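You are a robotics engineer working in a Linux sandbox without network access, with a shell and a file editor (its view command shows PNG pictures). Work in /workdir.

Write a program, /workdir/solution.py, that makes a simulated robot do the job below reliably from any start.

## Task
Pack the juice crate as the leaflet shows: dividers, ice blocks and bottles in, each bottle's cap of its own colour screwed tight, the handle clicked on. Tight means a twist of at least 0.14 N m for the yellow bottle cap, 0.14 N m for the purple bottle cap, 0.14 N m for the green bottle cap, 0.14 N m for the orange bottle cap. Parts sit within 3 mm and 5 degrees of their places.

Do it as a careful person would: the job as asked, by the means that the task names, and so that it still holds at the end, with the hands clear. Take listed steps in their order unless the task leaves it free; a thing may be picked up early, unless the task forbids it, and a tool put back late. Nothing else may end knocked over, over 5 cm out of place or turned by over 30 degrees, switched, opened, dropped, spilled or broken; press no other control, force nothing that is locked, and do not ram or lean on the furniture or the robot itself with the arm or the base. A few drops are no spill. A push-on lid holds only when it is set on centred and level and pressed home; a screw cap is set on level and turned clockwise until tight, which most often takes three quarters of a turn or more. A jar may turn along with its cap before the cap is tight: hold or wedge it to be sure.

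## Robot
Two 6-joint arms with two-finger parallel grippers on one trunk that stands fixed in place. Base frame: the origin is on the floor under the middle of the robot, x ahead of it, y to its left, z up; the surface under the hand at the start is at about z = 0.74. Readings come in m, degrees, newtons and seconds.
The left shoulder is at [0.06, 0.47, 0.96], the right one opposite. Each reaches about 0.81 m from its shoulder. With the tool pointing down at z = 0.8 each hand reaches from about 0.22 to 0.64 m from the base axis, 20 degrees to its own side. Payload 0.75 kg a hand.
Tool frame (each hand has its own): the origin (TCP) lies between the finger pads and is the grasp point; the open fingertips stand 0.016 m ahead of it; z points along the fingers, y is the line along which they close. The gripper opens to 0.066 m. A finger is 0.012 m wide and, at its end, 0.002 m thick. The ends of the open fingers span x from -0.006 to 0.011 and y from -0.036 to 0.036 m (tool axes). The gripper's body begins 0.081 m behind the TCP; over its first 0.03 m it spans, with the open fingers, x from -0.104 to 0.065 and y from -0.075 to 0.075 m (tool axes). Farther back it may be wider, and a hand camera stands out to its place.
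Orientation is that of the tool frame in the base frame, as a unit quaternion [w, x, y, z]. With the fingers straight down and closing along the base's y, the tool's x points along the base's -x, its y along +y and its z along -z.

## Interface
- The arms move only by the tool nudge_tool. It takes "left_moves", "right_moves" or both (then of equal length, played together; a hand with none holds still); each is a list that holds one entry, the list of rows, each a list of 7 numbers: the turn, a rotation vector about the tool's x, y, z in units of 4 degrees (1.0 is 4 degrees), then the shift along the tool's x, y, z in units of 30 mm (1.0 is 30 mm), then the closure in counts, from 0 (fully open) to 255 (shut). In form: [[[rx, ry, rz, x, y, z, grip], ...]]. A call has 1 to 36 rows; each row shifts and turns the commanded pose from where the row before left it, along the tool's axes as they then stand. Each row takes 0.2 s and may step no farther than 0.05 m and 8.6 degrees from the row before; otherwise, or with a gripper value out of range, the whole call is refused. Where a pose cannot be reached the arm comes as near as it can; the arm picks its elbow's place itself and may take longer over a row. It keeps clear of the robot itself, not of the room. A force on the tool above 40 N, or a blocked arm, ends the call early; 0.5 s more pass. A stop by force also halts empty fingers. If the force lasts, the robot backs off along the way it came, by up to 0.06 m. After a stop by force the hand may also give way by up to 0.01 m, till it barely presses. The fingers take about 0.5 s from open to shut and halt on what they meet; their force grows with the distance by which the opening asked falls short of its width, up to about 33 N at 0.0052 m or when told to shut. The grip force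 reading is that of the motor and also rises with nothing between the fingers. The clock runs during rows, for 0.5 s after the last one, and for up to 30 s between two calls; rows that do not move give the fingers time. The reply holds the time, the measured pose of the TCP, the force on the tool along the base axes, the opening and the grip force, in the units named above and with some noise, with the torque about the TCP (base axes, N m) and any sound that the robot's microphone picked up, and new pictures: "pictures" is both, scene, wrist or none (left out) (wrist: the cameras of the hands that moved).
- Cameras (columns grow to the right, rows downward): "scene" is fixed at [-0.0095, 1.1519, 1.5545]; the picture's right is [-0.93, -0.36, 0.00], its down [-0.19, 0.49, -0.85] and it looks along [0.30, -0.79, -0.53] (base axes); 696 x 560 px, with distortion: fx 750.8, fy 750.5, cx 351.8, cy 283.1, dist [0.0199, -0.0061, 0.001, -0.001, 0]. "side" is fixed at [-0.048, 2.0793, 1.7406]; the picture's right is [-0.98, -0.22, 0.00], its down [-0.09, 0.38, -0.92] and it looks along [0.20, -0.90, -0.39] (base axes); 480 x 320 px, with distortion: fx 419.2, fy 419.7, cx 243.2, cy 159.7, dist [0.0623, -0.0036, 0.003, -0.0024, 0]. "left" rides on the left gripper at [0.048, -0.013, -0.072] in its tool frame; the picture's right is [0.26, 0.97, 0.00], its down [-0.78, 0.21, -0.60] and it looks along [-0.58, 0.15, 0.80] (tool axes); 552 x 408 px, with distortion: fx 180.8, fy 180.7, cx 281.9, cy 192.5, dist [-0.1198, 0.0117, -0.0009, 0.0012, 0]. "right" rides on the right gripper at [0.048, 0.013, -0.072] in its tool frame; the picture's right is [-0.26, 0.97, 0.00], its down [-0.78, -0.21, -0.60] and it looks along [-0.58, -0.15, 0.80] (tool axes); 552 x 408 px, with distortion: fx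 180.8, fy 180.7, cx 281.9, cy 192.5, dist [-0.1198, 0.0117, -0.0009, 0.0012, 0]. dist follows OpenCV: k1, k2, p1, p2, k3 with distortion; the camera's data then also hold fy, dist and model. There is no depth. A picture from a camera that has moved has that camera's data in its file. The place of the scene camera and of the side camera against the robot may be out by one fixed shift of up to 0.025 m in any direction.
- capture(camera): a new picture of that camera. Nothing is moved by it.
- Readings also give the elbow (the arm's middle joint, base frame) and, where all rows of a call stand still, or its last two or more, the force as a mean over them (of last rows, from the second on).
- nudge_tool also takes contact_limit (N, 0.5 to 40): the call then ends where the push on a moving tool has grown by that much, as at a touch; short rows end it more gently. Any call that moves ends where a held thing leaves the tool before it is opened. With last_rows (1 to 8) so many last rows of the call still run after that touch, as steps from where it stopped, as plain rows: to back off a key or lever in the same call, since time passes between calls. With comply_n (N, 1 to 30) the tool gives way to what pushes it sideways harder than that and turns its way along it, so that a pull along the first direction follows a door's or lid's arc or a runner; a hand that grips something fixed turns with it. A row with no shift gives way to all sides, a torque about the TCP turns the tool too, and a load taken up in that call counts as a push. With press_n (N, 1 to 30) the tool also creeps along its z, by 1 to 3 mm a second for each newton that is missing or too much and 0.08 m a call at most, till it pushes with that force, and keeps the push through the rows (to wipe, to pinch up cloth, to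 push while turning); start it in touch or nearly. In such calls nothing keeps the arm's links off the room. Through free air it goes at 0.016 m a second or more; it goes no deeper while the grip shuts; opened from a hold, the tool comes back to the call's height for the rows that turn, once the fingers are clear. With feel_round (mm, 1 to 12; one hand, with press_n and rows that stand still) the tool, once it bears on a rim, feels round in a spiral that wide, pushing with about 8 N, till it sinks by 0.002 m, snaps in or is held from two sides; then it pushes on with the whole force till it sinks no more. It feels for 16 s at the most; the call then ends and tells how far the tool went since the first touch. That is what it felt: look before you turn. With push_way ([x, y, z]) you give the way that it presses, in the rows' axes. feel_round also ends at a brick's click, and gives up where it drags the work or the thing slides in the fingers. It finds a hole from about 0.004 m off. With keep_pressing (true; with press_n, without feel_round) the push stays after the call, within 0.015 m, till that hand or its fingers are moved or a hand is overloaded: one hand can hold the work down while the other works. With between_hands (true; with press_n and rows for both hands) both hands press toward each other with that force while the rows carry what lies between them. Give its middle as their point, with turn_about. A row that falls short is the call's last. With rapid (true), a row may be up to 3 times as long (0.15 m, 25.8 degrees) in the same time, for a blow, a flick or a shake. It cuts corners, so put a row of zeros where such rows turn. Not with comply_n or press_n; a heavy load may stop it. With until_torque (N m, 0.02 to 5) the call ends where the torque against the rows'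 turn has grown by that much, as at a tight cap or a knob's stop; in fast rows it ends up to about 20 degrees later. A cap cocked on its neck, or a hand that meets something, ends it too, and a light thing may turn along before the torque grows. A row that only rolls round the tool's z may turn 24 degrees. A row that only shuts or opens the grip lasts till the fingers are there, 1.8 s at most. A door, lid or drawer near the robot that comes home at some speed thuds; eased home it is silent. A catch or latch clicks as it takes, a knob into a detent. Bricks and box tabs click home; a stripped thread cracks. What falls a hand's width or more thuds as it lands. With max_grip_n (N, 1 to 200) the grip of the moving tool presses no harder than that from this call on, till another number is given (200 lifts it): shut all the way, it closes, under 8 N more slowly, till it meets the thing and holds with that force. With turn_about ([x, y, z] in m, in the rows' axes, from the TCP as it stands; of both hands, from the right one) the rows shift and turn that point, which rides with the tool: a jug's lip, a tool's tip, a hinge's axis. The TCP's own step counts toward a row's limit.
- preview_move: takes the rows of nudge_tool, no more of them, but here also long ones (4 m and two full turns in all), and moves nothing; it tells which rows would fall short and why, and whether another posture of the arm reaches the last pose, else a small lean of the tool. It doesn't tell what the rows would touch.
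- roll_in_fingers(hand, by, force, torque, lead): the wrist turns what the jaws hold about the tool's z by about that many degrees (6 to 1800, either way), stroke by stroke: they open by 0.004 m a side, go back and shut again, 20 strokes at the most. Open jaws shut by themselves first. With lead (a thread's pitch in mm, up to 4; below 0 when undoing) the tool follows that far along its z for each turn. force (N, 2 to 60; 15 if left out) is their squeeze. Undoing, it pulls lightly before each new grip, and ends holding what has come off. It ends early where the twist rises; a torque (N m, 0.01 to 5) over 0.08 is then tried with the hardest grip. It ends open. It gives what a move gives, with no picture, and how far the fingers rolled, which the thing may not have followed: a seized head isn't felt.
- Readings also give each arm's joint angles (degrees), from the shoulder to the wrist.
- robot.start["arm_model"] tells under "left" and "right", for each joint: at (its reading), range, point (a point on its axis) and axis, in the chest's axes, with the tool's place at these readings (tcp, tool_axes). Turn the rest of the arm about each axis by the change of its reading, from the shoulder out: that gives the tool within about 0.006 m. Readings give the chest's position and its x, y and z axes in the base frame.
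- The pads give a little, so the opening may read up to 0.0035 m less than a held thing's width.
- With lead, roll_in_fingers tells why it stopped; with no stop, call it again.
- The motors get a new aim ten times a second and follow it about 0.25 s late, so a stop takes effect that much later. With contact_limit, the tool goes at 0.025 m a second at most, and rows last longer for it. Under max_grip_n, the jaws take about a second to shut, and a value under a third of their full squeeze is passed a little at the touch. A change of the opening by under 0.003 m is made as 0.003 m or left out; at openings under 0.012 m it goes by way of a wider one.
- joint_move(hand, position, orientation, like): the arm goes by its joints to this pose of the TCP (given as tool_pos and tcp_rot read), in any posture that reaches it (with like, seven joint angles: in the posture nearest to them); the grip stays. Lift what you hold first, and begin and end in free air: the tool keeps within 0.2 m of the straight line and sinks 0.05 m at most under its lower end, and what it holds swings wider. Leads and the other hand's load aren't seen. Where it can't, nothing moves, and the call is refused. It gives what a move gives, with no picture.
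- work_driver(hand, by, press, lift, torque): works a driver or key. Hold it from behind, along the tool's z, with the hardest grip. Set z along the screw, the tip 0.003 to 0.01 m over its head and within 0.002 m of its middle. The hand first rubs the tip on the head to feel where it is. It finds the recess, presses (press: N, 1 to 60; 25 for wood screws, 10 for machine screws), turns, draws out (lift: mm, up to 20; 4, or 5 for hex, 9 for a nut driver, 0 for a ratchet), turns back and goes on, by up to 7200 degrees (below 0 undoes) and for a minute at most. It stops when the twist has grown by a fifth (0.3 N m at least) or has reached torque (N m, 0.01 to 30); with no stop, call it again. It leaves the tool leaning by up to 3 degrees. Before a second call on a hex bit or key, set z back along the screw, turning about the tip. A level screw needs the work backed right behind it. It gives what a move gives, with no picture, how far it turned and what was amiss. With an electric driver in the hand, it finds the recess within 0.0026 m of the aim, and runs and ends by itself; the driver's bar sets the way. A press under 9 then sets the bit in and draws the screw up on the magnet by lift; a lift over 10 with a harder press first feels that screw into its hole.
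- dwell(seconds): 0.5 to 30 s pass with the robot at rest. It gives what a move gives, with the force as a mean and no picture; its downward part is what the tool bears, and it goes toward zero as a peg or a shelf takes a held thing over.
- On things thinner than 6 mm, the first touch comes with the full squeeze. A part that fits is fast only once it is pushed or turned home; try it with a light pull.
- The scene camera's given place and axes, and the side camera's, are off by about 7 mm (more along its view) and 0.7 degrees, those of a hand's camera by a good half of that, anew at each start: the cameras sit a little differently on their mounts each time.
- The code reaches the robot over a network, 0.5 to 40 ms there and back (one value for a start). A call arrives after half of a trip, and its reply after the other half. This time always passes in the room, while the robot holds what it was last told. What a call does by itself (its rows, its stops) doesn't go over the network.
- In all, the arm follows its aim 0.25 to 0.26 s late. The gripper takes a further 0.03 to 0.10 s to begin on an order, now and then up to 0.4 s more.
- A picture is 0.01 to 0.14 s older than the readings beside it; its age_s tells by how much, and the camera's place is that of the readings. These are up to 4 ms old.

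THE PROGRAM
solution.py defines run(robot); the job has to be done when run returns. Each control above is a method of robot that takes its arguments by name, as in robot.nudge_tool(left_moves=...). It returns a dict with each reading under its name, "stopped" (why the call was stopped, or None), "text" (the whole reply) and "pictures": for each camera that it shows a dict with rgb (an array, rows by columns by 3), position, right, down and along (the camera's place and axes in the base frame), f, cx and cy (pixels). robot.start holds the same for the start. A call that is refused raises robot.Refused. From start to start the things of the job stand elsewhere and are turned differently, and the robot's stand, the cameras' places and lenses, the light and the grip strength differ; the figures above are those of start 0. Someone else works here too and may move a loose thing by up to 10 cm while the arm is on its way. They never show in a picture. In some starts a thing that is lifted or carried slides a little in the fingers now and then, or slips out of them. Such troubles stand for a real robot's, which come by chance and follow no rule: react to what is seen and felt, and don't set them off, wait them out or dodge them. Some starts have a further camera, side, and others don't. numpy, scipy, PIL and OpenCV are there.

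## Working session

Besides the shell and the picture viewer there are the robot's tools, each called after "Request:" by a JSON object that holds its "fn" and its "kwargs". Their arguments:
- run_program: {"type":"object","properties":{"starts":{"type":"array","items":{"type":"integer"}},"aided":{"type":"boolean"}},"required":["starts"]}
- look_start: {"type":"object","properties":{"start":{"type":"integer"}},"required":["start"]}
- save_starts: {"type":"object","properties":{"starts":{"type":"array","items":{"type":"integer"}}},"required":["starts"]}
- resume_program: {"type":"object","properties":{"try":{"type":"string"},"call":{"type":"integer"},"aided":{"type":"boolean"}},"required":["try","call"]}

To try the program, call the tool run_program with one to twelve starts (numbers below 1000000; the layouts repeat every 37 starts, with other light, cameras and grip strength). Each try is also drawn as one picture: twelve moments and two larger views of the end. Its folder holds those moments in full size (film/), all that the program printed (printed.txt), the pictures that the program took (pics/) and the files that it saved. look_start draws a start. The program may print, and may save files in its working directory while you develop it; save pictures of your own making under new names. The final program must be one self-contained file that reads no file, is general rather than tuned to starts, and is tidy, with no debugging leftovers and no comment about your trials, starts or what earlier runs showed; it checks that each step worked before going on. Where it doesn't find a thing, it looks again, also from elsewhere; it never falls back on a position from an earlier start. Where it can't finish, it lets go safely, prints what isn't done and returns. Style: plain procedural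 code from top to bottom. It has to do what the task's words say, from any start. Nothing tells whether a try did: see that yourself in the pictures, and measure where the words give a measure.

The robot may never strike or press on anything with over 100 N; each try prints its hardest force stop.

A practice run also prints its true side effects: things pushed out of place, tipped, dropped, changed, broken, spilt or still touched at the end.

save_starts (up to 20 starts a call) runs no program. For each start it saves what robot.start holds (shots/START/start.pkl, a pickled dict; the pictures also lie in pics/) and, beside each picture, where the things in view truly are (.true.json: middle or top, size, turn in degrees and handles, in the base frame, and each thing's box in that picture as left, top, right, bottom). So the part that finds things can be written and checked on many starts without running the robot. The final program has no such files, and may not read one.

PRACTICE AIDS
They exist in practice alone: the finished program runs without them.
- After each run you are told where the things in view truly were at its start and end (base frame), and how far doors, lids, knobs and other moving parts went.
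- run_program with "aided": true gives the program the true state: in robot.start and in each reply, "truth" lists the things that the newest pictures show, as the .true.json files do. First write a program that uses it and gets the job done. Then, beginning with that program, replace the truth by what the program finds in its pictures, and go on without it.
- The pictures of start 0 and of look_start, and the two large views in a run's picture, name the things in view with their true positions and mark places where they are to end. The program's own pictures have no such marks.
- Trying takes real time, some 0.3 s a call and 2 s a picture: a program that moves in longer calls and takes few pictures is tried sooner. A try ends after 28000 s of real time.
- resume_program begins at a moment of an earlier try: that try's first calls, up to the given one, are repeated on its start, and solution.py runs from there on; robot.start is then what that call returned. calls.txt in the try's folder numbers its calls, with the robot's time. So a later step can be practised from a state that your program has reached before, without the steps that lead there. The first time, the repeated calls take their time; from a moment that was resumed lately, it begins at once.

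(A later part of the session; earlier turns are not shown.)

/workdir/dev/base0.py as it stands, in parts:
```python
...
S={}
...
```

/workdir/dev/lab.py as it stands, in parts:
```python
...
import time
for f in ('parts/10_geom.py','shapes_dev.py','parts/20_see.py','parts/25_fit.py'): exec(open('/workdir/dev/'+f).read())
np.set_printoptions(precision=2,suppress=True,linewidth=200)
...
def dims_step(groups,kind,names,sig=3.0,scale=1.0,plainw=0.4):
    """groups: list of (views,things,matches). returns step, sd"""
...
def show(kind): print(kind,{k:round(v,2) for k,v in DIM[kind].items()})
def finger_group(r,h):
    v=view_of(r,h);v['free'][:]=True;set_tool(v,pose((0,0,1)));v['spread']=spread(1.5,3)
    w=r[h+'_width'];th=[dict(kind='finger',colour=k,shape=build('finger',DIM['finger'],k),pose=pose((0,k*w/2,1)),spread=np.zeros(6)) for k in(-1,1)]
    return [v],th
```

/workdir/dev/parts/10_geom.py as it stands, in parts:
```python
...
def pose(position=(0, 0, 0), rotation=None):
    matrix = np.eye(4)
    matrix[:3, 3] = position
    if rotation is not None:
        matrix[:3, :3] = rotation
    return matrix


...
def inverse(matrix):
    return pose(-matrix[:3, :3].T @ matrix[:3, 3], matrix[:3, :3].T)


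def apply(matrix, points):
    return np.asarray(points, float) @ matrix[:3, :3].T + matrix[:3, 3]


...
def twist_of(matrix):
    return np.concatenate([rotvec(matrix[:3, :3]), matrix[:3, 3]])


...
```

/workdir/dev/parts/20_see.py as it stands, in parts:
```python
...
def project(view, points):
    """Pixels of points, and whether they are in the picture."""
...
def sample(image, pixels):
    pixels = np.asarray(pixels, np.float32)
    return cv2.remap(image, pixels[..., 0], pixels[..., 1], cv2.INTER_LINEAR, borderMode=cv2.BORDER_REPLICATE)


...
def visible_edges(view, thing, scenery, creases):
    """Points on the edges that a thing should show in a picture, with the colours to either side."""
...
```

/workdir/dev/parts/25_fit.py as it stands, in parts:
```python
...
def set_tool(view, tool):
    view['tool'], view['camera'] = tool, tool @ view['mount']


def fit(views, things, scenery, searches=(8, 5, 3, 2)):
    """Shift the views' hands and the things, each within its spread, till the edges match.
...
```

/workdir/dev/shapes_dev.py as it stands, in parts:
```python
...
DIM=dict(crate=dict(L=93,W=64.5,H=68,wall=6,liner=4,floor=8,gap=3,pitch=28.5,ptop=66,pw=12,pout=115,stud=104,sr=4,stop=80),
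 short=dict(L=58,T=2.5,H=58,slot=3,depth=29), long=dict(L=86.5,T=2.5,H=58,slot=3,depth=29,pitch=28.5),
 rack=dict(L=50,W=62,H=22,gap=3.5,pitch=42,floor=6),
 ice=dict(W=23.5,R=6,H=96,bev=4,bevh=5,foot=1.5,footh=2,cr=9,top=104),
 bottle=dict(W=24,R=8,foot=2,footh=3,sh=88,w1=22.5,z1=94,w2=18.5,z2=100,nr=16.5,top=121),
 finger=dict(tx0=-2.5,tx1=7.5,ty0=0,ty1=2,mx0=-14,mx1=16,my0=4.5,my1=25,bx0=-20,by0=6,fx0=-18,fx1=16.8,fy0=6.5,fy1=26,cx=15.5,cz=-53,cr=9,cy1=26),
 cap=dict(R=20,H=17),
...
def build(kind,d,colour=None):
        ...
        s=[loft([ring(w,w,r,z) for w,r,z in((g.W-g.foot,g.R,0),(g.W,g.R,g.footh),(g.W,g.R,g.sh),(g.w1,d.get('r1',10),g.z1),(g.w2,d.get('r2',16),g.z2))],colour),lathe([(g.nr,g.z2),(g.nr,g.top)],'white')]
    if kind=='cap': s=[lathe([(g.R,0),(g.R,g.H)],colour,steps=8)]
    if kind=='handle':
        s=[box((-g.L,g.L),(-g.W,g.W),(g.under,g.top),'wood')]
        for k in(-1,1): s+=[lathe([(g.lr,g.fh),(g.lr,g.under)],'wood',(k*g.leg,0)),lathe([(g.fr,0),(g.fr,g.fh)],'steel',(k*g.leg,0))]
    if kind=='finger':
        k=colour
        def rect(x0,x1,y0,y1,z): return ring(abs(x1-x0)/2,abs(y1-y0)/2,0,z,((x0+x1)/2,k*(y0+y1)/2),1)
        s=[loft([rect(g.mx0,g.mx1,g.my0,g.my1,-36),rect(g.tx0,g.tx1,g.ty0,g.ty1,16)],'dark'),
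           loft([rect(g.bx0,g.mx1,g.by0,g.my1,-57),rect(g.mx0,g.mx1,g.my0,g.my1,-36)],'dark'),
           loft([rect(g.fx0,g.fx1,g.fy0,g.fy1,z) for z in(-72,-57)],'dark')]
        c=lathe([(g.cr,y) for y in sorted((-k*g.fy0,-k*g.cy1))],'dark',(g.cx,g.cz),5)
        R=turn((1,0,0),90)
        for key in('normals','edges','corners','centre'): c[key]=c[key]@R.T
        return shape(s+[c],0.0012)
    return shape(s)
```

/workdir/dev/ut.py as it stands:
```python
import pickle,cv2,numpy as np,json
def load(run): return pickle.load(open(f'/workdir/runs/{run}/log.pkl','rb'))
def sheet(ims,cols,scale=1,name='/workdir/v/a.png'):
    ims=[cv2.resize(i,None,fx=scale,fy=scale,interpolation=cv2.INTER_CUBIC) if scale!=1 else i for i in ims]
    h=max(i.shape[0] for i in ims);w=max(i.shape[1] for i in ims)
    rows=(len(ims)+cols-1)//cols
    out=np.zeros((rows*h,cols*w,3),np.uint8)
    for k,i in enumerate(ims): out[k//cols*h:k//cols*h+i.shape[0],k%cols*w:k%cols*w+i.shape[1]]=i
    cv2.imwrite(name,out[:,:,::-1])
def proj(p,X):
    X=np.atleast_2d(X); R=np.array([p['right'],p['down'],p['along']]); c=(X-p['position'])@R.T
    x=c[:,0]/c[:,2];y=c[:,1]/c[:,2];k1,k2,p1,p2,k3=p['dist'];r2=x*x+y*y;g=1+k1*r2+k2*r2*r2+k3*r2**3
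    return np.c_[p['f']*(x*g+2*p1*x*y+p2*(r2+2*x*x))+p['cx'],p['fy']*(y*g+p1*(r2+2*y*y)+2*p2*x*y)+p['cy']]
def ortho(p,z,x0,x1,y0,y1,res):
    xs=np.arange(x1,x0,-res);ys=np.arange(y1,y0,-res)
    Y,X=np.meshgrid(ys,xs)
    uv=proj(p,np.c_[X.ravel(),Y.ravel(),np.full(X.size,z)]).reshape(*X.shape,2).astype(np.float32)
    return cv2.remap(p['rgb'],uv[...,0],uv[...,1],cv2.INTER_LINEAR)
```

View /workdir/v/a.png

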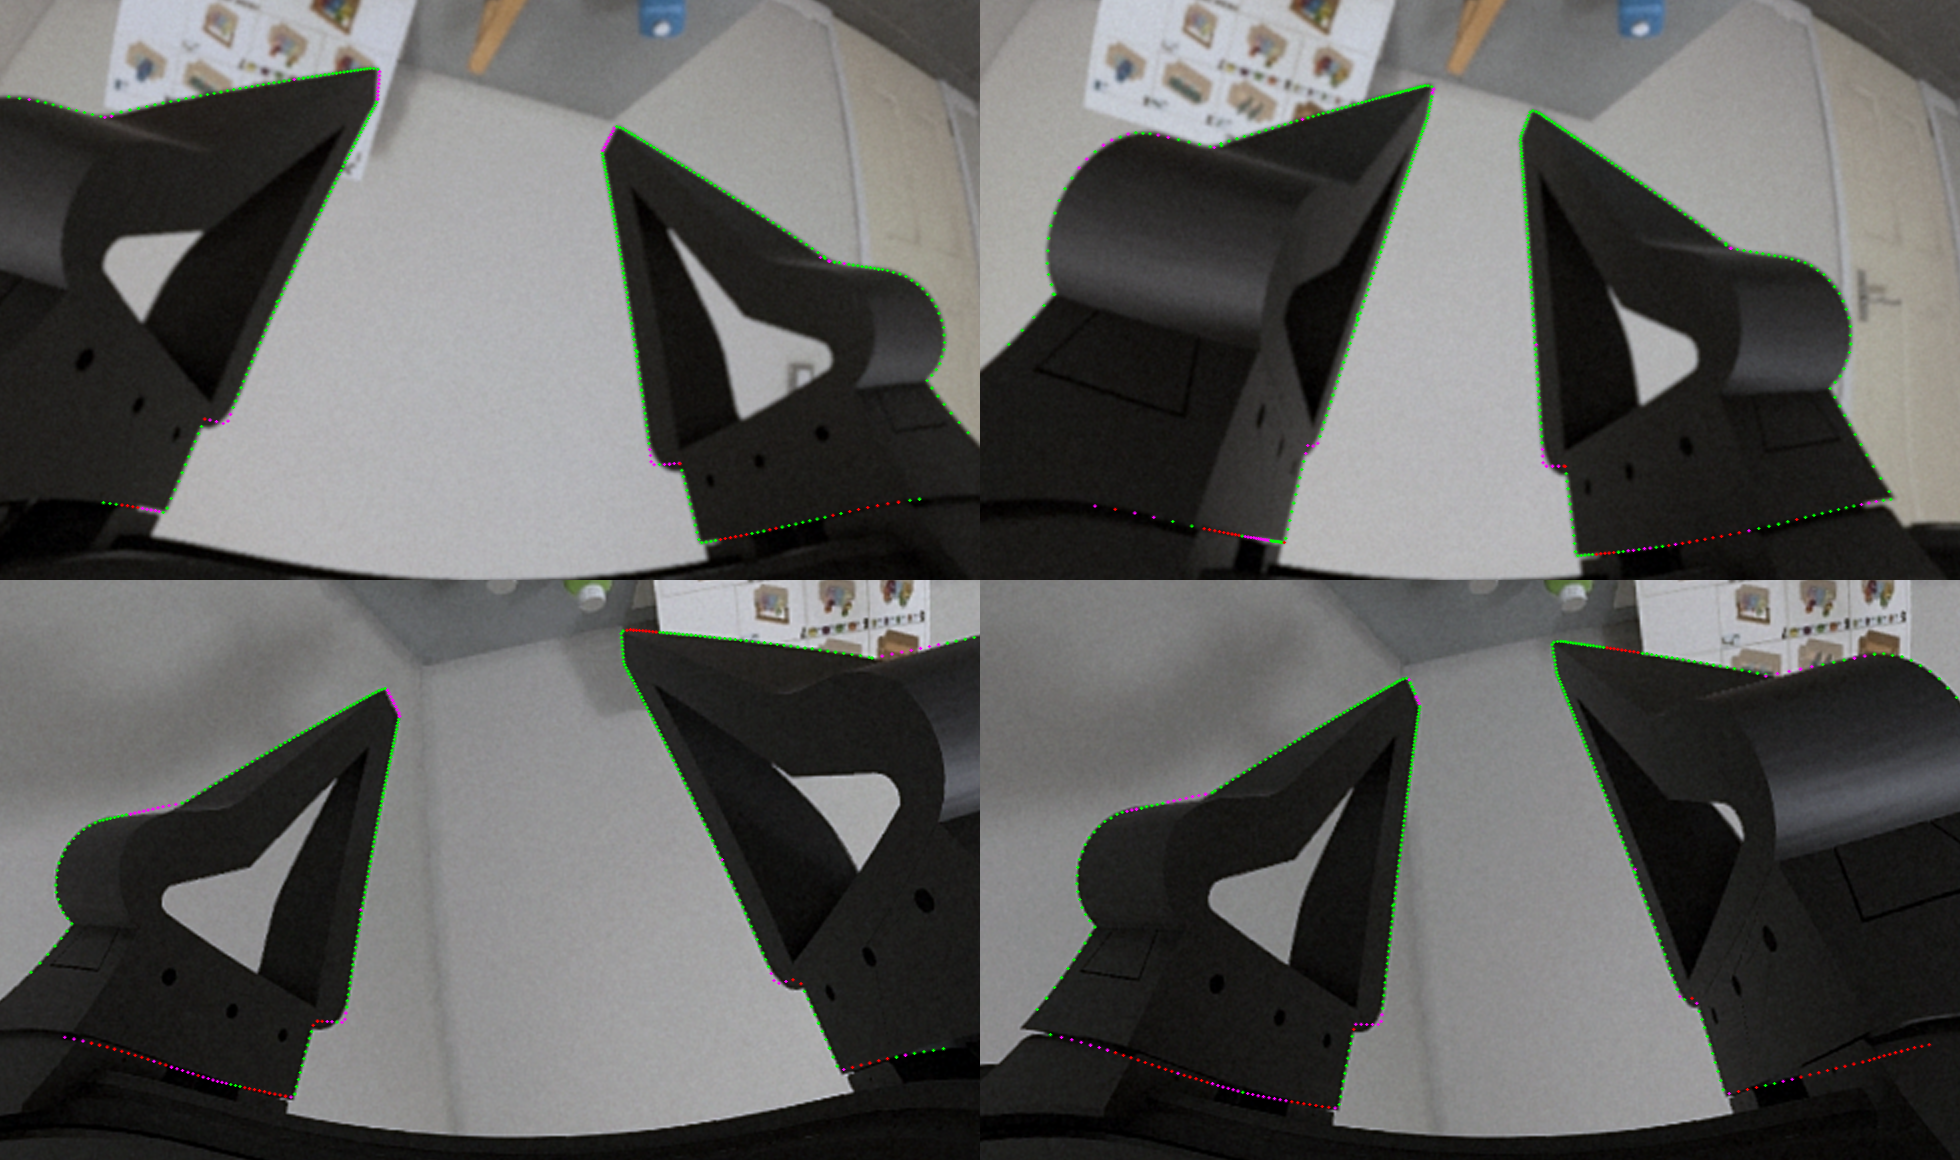

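```bash
cd /workdir/dev; python3 - <<'EOF'
s=open('shapes_dev.py').read()
s=s.replace("cy1=26),","cy1=26,tz=16,bz=-57,fz=-72),")
s=s.replace("g.ty1,16)","g.ty1,g.tz)").replace("g.my1,-57)","g.my1,g.bz)").replace("in(-72,-57)","in(g.fz,g.bz)")
s+="""
import os
if os.path.exists('/workdir/dev/dim.pkl'):
    for k,v in pickle.load(open('/workdir/dev/dim.pkl','rb')).items(): DIM[k].update(v)
"""
open('shapes_dev.py','w').write(s)
EOF
cat >> lab.py <<'EOF'
def finger_coarse(v,th):
    pts=[];acr=[]
    for t in th:
        e=visible_edges(v,t,th,False); pts.append(apply(t['pose'],t['shape']['points'][e['index']]));acr.append(e['across'])
    pts=np.concatenate(pts)[::2];acr=np.concatenate(acr)[::2]*0.0012
    val=np.log(cv2.GaussianBlur(v['hsv'][2],(0,0),1.5)+20)
    g=np.arange(-8,8.1,2)*1e-3;sh=np.array(np.meshgrid(g,g,g)).reshape(3,-1).T
    def at(p):
        px,ins=project(v,(p[None]-sh[:,None]).reshape(-1,3)); return sample(val,px.reshape(len(sh),-1,2)),ins.reshape(len(sh),-1)
    (a,i),(b,j)=at(pts-acr),at(pts+acr)
    sc=(np.clip(b-a,-0.5,0.5)*i*j).mean(1); set_tool(v,pose(sh[sc.argmax()])@v['tool'])
def calib(r,h):
    v,th=finger_group(r,h); finger_coarse(v[0],th); fit(v,th,th,(8,6,4,4))
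    return inverse(pose((0,0,1)))@v[0]['camera'],sum(t['support'] for t in th)/2
EOF
python3 - <<'EOF'
from lab import *
G=[];S=[]
for i in range(6):
    L=load('004_start%d'%i)
    for h in('left','right'):
        F=[r for t,r in L if t=='fing' and r['hand']==h]
        for r in F[:5]: G.append(finger_group(r,h))
for i in range(20):
    s=pickle.load(open(f'../shots/{i}/start.pkl','rb'))
    for h in('left','right'): S.append(finger_group(s,h))
for v,t in G+S: finger_coarse(v[0],t); fit(v,t,t,(8,6))
names=[k for k in DIM['finger'] if k not in('ty0',)]
def errs(G): return np.array([np.r_[np.degrees(twist_of(inverse(pose((0,0,1)))@v[0]['tool'])[:3]),(v[0]['camera'][:3,3]-[0,0,1]-v[0]['mount'][:3,3])*1e3] for v,t in G])
for it in range(14):
    groups=[(v,t,fit(v,t,t,(4,))) for v,t in G]
    st,sd,c=dims_step(groups,'finger',names,2,1.2)
    for v,t in S:
        for x in t: x['shape']=build('finger',DIM['finger'],x['colour'])
        fit(v,t,t,(5,4))
    m=errs(S).mean(0); d=DIM['finger']
    if it<10:
        # regauge: remove the mean camera turn about y and shift in x, z
        a=np.radians(m[1])
        for k,z in dict(tx0=16,tx1=16,mx0=-36,mx1=-36,bx0=-57,fx0=-64,fx1=-64,cx=-50).items(): d[k]-=m[3]+a*(z+72.9)
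        for k,x in dict(tz=3,bz=-20,fz=0,cz=17).items(): d[k]-=m[5]-a*(x-48.4)
        for v,t in G+S:
            for x in t: x['shape']=build('finger',d,x['colour'])
    print(it,round(c,3),round(np.abs(st).max(),2),m)
show('finger')
C=errs(G).reshape(12,5,6);print(np.c_[C.mean(1),C.std(1)]);E=errs(S);print('sd',E.std(0),'max',np.abs(E).max(0));print('start pic vs',np.abs(E[:12]-C.mean(1)).max(0))
print(np.array([min(x['support'] for x in t) for v,t in S]))
pickle.dump(DIM,open('dim.pkl','wb'))
EOF
```

```text
0 0.475 1.08 [-0.09 -0.47  0.04  0.5   1.17 -1.85]
1 0.65 2.14 [-0.13 -0.17  0.03  0.15  1.12 -1.69]
2 0.629 1.43 [-0.12 -0.12  0.05  0.02  1.17 -1.19]
3 0.593 0.95 [-0.11 -0.17  0.04  0.06  1.16 -0.81]
4 0.578 0.77 [-0.11 -0.18  0.03  0.09  1.15 -0.56]
5 0.54 0.61 [-0.11 -0.18  0.03  0.12  1.15 -0.46]
6 0.484 0.55 [-0.1  -0.17  0.03  0.11  1.15 -0.38]
7 0.457 0.54 [-0.1  -0.14  0.03  0.1   1.16 -0.36]
8 0.448 0.51 [-0.1  -0.11  0.03  0.07  1.16 -0.36]
9 0.445 0.5 [-0.1  -0.1   0.03  0.05  1.16 -0.36]
10 0.444 0.49 [-0.1  -0.08  0.03  0.04  1.15 -0.37]
11 0.447 0.24 [-0.1  -0.13  0.04  0.07  1.16 -0.42]
12 0.436 0.32 [-0.1  -0.08  0.03  0.01  1.16 -0.68]
13 0.443 0.28 [-0.1  -0.07  0.03 -0.01  1.16 -0.85]
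finger {'tx0': np.float64(-1.54), 'tx1': np.float64(8.18), 'ty0': 0, 'ty1': 1.94, 'mx0': np.float64(-20.65), 'mx1': np.float64(18.33), 'my0': 5.32, 'my1': 25.35, 'bx0': np.float64(-27.32), 'by0': 7.31, 'fx0': np.float64(-19.25), 'fx1': np.float64(18.57), 'fy0': 7.92, 'fy1': 27.44, 'cx': np.float64(16.79), 'cz': np.float64(-49.34), 'cr': 10.11, 'cy1': 26.92, 'tz': np.float64(16.04), 'bz': np.float64(-54.58), 'fz': np.float64(-69.57)}
[[-0.61 -0.15 -0.33  1.33  1.18  2.04  0.07  0.06  0.08  0.13  0.14  0.09]
 [-0.28 -0.18 -0.14  1.52  3.96 -0.92  0.03  0.07  0.21  0.2   0.23  0.08]
 [-0.05 -0.03 -0.59  2.53 -0.1  -1.36  0.11  0.05  0.12  0.15  0.24  0.2 ]
 [ 0.57 -0.29 -0.1  -2.87 -0.21 -0.43  0.04  0.03  0.05  0.08  0.07  0.08]
 [-0.16  0.08 -0.06 -2.94 -0.06  2.75  0.06  0.03  0.08  0.07  0.12  0.08]
 [-0.55 -0.14 -0.06  0.76 -1.75 -3.23  0.07  0.03  0.14  0.1   0.22  0.03]
 [-0.46 -0.15 -0.18  3.38  0.31  3.51  0.08  0.06  0.09  0.11  0.15  0.06]
 [ 0.08 -0.32 -0.06  1.44 -0.78 -2.84  0.11  0.04  0.15  0.15  0.28  0.11]
 [-0.27 -0.   -0.1   1.54  5.34  1.91  0.05  0.03  0.06  0.09  0.11  0.06]
 [ 0.22 -0.15 -0.18 -0.64  3.72 -6.    0.07  0.03  0.09  0.14  0.15  0.1 ]
 [-0.27 -0.08  0.43  0.34  2.84  1.54  0.06  0.03  0.06  0.05  0.11  0.05]
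 [-0.25 -0.17  0.21  4.16  3.18 -0.05  0.08  0.05  0.19  0.18  0.28  0.04]]
sd [0.34 0.21 0.32 2.83 2.01 3.83] max [0.77 0.58 0.85 6.38 5.45 8.55]
start pic vs [0.13 0.09 0.17 0.22 0.28 0.32]
[0.72 0.72 0.75 0.7  0.72 0.75 0.78 0.76 0.74 0.7  0.74 0.74 0.82 0.79 0.69 0.73 0.72 0.79 0.65 0.75 0.7  0.69 0.73 0.72 0.71 0.72 0.78 0.7  0.72 0.77 0.71 0.73 0.73 0.74 0.67 0.68 0.77 0.78 0.72
 0.83]
```

```bash
cd /workdir; ls; ls dev dev/parts runs; wc -l dev/*.py dev/parts/*.py; cat dev/parts/10_geom.py dev/parts/20_see.py
```

```text
dev
pics
runs
shots
solution.py
start0
v
dev:
base0.py
dim.pkl
lab.py
parts
shapes_dev.py
ut.py

dev/parts:
10_geom.py
20_see.py
25_fit.py

runs:
002_start0
003_start15
004_start0
004_start1
004_start2
004_start3
004_start4
004_start5
   35 dev/base0.py
   86 dev/lab.py
   53 dev/shapes_dev.py
   18 dev/ut.py
  118 dev/parts/10_geom.py
  144 dev/parts/20_see.py
  103 dev/parts/25_fit.py
  557 total
import cv2
import numpy as np
from scipy.spatial.transform import Rotation

# Lengths are in metres and angles in degrees; a pose is a 4 x 4 matrix.
TABLE = 0.74
UP = np.array([0.0, 0.0, 1.0])


# ---------------------------------------------------------------- poses

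def pose(position=(0, 0, 0), rotation=None):
    matrix = np.eye(4)
    matrix[:3, 3] = position
    if rotation is not None:
        matrix[:3, :3] = rotation
    return matrix


def turn(axis, degrees):
    return cv2.Rodrigues(np.asarray(axis, float) * np.radians(degrees))[0]


def rotvec(rotation):
    return Rotation.from_matrix(rotation).as_rotvec()


def standing(x, y, yaw, z=TABLE):
    return pose((x, y, z), turn(UP, yaw))


def inverse(matrix):
    return pose(-matrix[:3, :3].T @ matrix[:3, 3], matrix[:3, :3].T)


def apply(matrix, points):
    return np.asarray(points, float) @ matrix[:3, :3].T + matrix[:3, 3]


def twisted(twist):
    """The pose for a small turn (radians) and shift, given as six numbers."""
    return pose(twist[3:], cv2.Rodrigues(np.array(twist[:3], float))[0])


def twist_of(matrix):
    return np.concatenate([rotvec(matrix[:3, :3]), matrix[:3, 3]])


def yaw_of(matrix):
    return np.degrees(np.arctan2(matrix[1, 0], matrix[0, 0]))


def tilt_of(matrix):
    return np.degrees(np.arccos(np.clip(matrix[2, 2], -1, 1)))


def wrap(angle, period=360.0):
    return (angle + period / 2) % period - period / 2


def unit(vectors):
    return vectors / np.maximum(np.linalg.norm(vectors, axis=-1, keepdims=True), 1e-12)


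def spread(degrees, millimetres):
    """Six standard deviations of a pose, for its turn and its shift."""
    return np.concatenate([np.radians(np.ones(3) * degrees), np.ones(3) * millimetres * 1e-3])


# ---------------------------------------------------------------- shapes of the things

def ring(half_x, half_y, radius, z, centre=(0, 0), steps=4):
    """Outline of a rounded rectangle, in millimetres."""
    angles = (np.arange(4 * steps) + 0.5) * np.pi / 2 / steps
    ways = np.c_[np.cos(angles), np.sin(angles)]
    corners = np.sign(ways) * [half_x - radius, half_y - radius]
    outline = corners + ways * radius * 2 / (1 + np.cos(np.pi / 4 / steps)) + centre
    return np.c_[outline, np.full(len(outline), z)]


def loft(rings, colour):
    """A convex solid through rings that lie one over the other."""
    here = np.array(rings) * 1e-3
    onward = np.roll(here, -1, 1)
    sides = unit(np.cross(onward[:-1] - here[:-1] + onward[1:] - here[1:],
                          here[1:] - here[:-1] + onward[1:] - onward[:-1]))
    lid = np.tile(UP, (1, here.shape[1], 1))
    faces = np.concatenate([-lid, sides, lid])
    edges = np.concatenate([np.stack([here, onward, faces[:-1], faces[1:]], 2).reshape(-1, 4, 3),
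                            np.stack([here[:-1], here[1:], np.roll(sides, 1, 1), sides], 2).reshape(-1, 4, 3)])
    corners = here.reshape(-1, 3)
    normals = np.vstack([sides.reshape(-1, 3), UP, -UP])
    centre = (corners.min(0) + corners.max(0)) / 2
    return dict(normals=normals, offsets=(corners @ normals.T).max(0), edges=edges, corners=corners,
                colour=colour, centre=centre, radius=np.linalg.norm(corners - centre, axis=1).max())


def box(xs, ys, zs, colour):
    half, centre = np.abs([np.diff(xs)[0], np.diff(ys)[0]]) / 2, (np.mean(xs), np.mean(ys))
    return loft([ring(*half, 0, z, centre, 1) for z in zs], colour)


def lathe(profile, colour, centre=(0, 0), steps=6):
    return loft([ring(r, r, r, z, centre, steps) for r, z in profile], colour)


def shape(solids, spacing=0.003):
    """Solids, with points all along their edges."""
    edges = np.concatenate([solid['edges'] for solid in solids])
    lengths = np.linalg.norm(edges[:, 1] - edges[:, 0], axis=1)
    counts = np.maximum(1, np.round(lengths / spacing + 0.013)).astype(int)
    share = np.concatenate([(np.arange(n) + 0.5) / n for n in counts])[:, None]
    start, end, first, second = np.repeat(edges, counts, 0).transpose(1, 0, 2)
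    corners = np.concatenate([solid['corners'] for solid in solids])
    return dict(solids=solids, points=start + share * (end - start), tangents=unit(end - start),
                first=first, second=second, lengths=np.repeat(lengths / counts, counts),
                low=corners.min(0), high=corners.max(0))


# ---------------------------------------------------------------- pictures

def project(view, points):
    """Pixels of points, and whether they are in the picture."""
    local = (points - view['camera'][:3, 3]) @ view['camera'][:3, :3]
    depth = np.maximum(local[:, 2], 1e-3)
    x, y = local[:, 0] / depth, local[:, 1] / depth
    k1, k2, p1, p2, k3 = view['dist']
    r2 = np.minimum(x * x + y * y, 9.0)
    gain = 1 + r2 * (k1 + r2 * (k2 + r2 * k3))
    u = view['f'] * (x * gain + 2 * p1 * x * y + p2 * (r2 + 2 * x * x)) + view['cx']
    v = view['fy'] * (y * gain + p1 * (r2 + 2 * y * y) + 2 * p2 * x * y) + view['cy']
    rows, columns = view['rgb'].shape[:2]
    inside = (local[:, 2] > 0.01) & (r2 < 4.5) & (u > 3) & (v > 3) & (u < columns - 4) & (v < rows - 4)
    return np.c_[u, v], inside


def pixel_slopes(view, points):
    """How the pixels of points change as the points move: n x 2 x 3."""
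    pixels = project(view, points)[0]
    return np.stack([(project(view, points + step)[0] - pixels) / 1e-5 for step in np.eye(3) * 1e-5], 2)


def sample(image, pixels):
    pixels = np.asarray(pixels, np.float32)
    return cv2.remap(image, pixels[..., 0], pixels[..., 1], cv2.INTER_LINEAR, borderMode=cv2.BORDER_REPLICATE)


def cast(origin, targets, things):
    """Rays from origin through targets: where each first meets a thing (1 is its target), with colour and normal."""
    reach = np.full(len(targets), np.inf)
    colours = np.full(len(targets), 'none', object)
    normals = np.zeros((len(targets), 3))
    for thing in things:
        rotation = thing['pose'][:3, :3]
        start = (origin - thing['pose'][:3, 3]) @ rotation
        ways = (targets - origin) @ rotation
        units = unit(ways)
        for solid in thing['shape']['solids']:
            offset = solid['centre'] - start
            near = np.flatnonzero(offset @ offset - (units @ offset) ** 2 < solid['radius'] ** 2)
            if not len(near):
                continue
            rates = ways[near] @ solid['normals'].T
            crossings = (solid['offsets'] - solid['normals'] @ start) / np.where(rates == 0, 1e-12, rates)
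            entries = np.where(rates < 0, crossings, -np.inf)
            entry, leaving = entries.max(1), np.where(rates < 0, np.inf, crossings).min(1)
            met = (entry < leaving) & (entry > 0) & (entry < reach[near])
            rays = near[met]
            reach[rays], colours[rays] = entry[met], solid['colour']
            normals[rays] = solid['normals'][entries[met].argmax(1)] @ rotation.T
    return reach, colours, normals


def visible_edges(view, thing, scenery, creases):
    """Points on the edges that a thing should show in a picture, with the colours to either side."""
    model, rotation = thing['shape'], thing['pose'][:3, :3]
    eye = view['camera'][:3, 3]
    points = apply(thing['pose'], model['points'])
    sight = unit(points - eye) @ rotation
    first, second = -np.sum(model['first'] * sight, 1), -np.sum(model['second'] * sight, 1)
    outline = first * second < 0
    sharp = (np.minimum(first, second) > 0) & (np.sum(model['first'] * model['second'], 1) < 0.5)
    chosen = np.flatnonzero(outline | (sharp & creases))
    chosen = chosen[project(view, points[chosen])[1]]
    pixels = project(view, points[chosen])[0]
    chosen = chosen[view['free'][np.round(pixels[:, 1]).astype(int), np.round(pixels[:, 0]).astype(int)]]
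    if len(chosen) < 3:
        return None
    points = points[chosen]
    across = unit(np.cross(sight[chosen], model['tangents'][chosen]))
    across *= np.sign(np.sum(across * (model['first'] + model['second'])[chosen], 1) + 1e-9)[:, None]
    across = across @ rotation.T
    distance = np.linalg.norm(points - eye, axis=1)
    aside = across * (distance * 1.2 / view['f'])[:, None]
    reach, colours, normals = cast(eye, np.concatenate([points, points - aside, points + aside]), scenery)
    reach, colours, normals = reach.reshape(3, -1), colours.reshape(3, -1), normals.reshape(3, -1, 3)
    contrast = colours[1] != colours[2]
    gap = np.abs(np.minimum(reach[1], 9) - np.minimum(reach[2], 9)) * distance
    shading = (np.sum(normals[1] * normals[2], 1) < 0.6) | (gap > 0.03)
    keep = ((1 - reach[0]) * distance < 0.0005) & (contrast | (shading & creases))
    keep &= np.isin(colours[1], [solid['colour'] for solid in model['solids']]) & (colours[1] != 'steel')
    keep &= points[:, 2] > TABLE - 0.01
    if keep.sum() < 3:
        return None
    return dict(index=chosen[keep], across=across[keep], inner=colours[1][keep], outer=colours[2][keep])


def likeness(view, colours, pixels):
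    """How much each row of pixels looks like its colour, from 0 to 1."""
    result = np.zeros(pixels.shape[:2], np.float32)
    for colour in set(colours) - {'none', 'steel'}:
        rows = colours == colour
        result[rows] = sample(colour_map(view, colour), pixels[rows])
    return result


def find_edges(view, thing, edges, search):
    """Look across each expected edge for the real one, up to search pixels away."""
    model = thing['shape']
    points = apply(thing['pose'], model['points'][edges['index']])
    pixels, inside = project(view, points)
    slopes = pixel_slopes(view, points)
    along = np.einsum('nij,nj->ni', slopes, model['tangents'][edges['index']] @ thing['pose'][:3, :3].T)
    size = np.linalg.norm(along, axis=1) * model['lengths'][edges['index']]
    along = unit(along)
    normal = np.c_[-along[:, 1], along[:, 0]]
    normal *= np.sign(np.einsum('ni,nij,nj->n', normal, slopes, edges['across']))[:, None]
    offsets = np.arange(-search - 2.5, search + 2.6, 0.5)
    line = pixels[:, None] + offsets[None, :, None] * normal[:, None]
    profile = sum(sample(view['rgb'], line + along[:, None] * side) for side in (-1, 0, 1)) / 3
    change = np.linalg.norm(profile[:, 3:] + profile[:, 2:-1] - profile[:, 1:-2] - profile[:, :-3], axis=2)
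    change = (change[:, 1:] + change[:, :-1]) / 4
    before, middle, after = change[:, 2:-4], change[:, 3:-3], change[:, 4:-2]
    inner, outer = likeness(view, edges['inner'], line), likeness(view, edges['outer'], line)
    within, beyond = slice(1, -9), slice(9, -1)
    same = (edges['inner'] == edges['outer'])[:, None]
    fall = np.maximum(inner[:, within] - inner[:, beyond], 0)
    rise = np.maximum(outer[:, beyond] - outer[:, within], 0)
    fitting = np.where(same, 0.5 * inner[:, within] * inner[:, beyond], np.maximum(fall, rise * inner[:, within]))
    strength = middle / (middle + 0.12 * profile[:, 5:-5].mean(2) + 5)
    score = fitting * strength * (middle >= before) * (middle > after) * np.exp(-0.5 * (offsets[5:-5] / search) ** 2)
    rows, best = np.arange(len(points)), score.argmax(1)
    before, middle, after = before[rows, best], middle[rows, best], after[rows, best]
    shift = offsets[5:-5][best] + 0.25 * (after - before) / np.maximum(2 * middle - before - after, 1e-6)
    found = inside & (score[rows, best] > 0.1)
    shift = np.where(found, shift - EDGE_BIAS * ~same[:, 0], 0)
    return dict(index=edges['index'], normal=normal, target=np.sum(normal * pixels, 1) + shift, plain=same[:, 0],
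                size=np.minimum(size / 3, 1), weight=found * np.minimum(score[rows, best] * 2.5, 1))


def edge_errors(view, thing, match):
    """Distances in pixels from the found edges, the points, and how the distances grow as the points move."""
    points = apply(thing['pose'], thing['shape']['points'][match['index']])
    errors = np.sum(match['normal'] * project(view, points)[0], 1) - match['target']
    return errors, points, np.einsum('ni,nij->nj', match['normal'], pixel_slopes(view, points))


def lever(frame, points, slopes):
    """How the distances grow with a twist of the points about a frame."""
    rotation = frame[:3, :3]
    return np.c_[np.cross(points - frame[:3, 3], slopes) @ rotation, slopes @ rotation]
```

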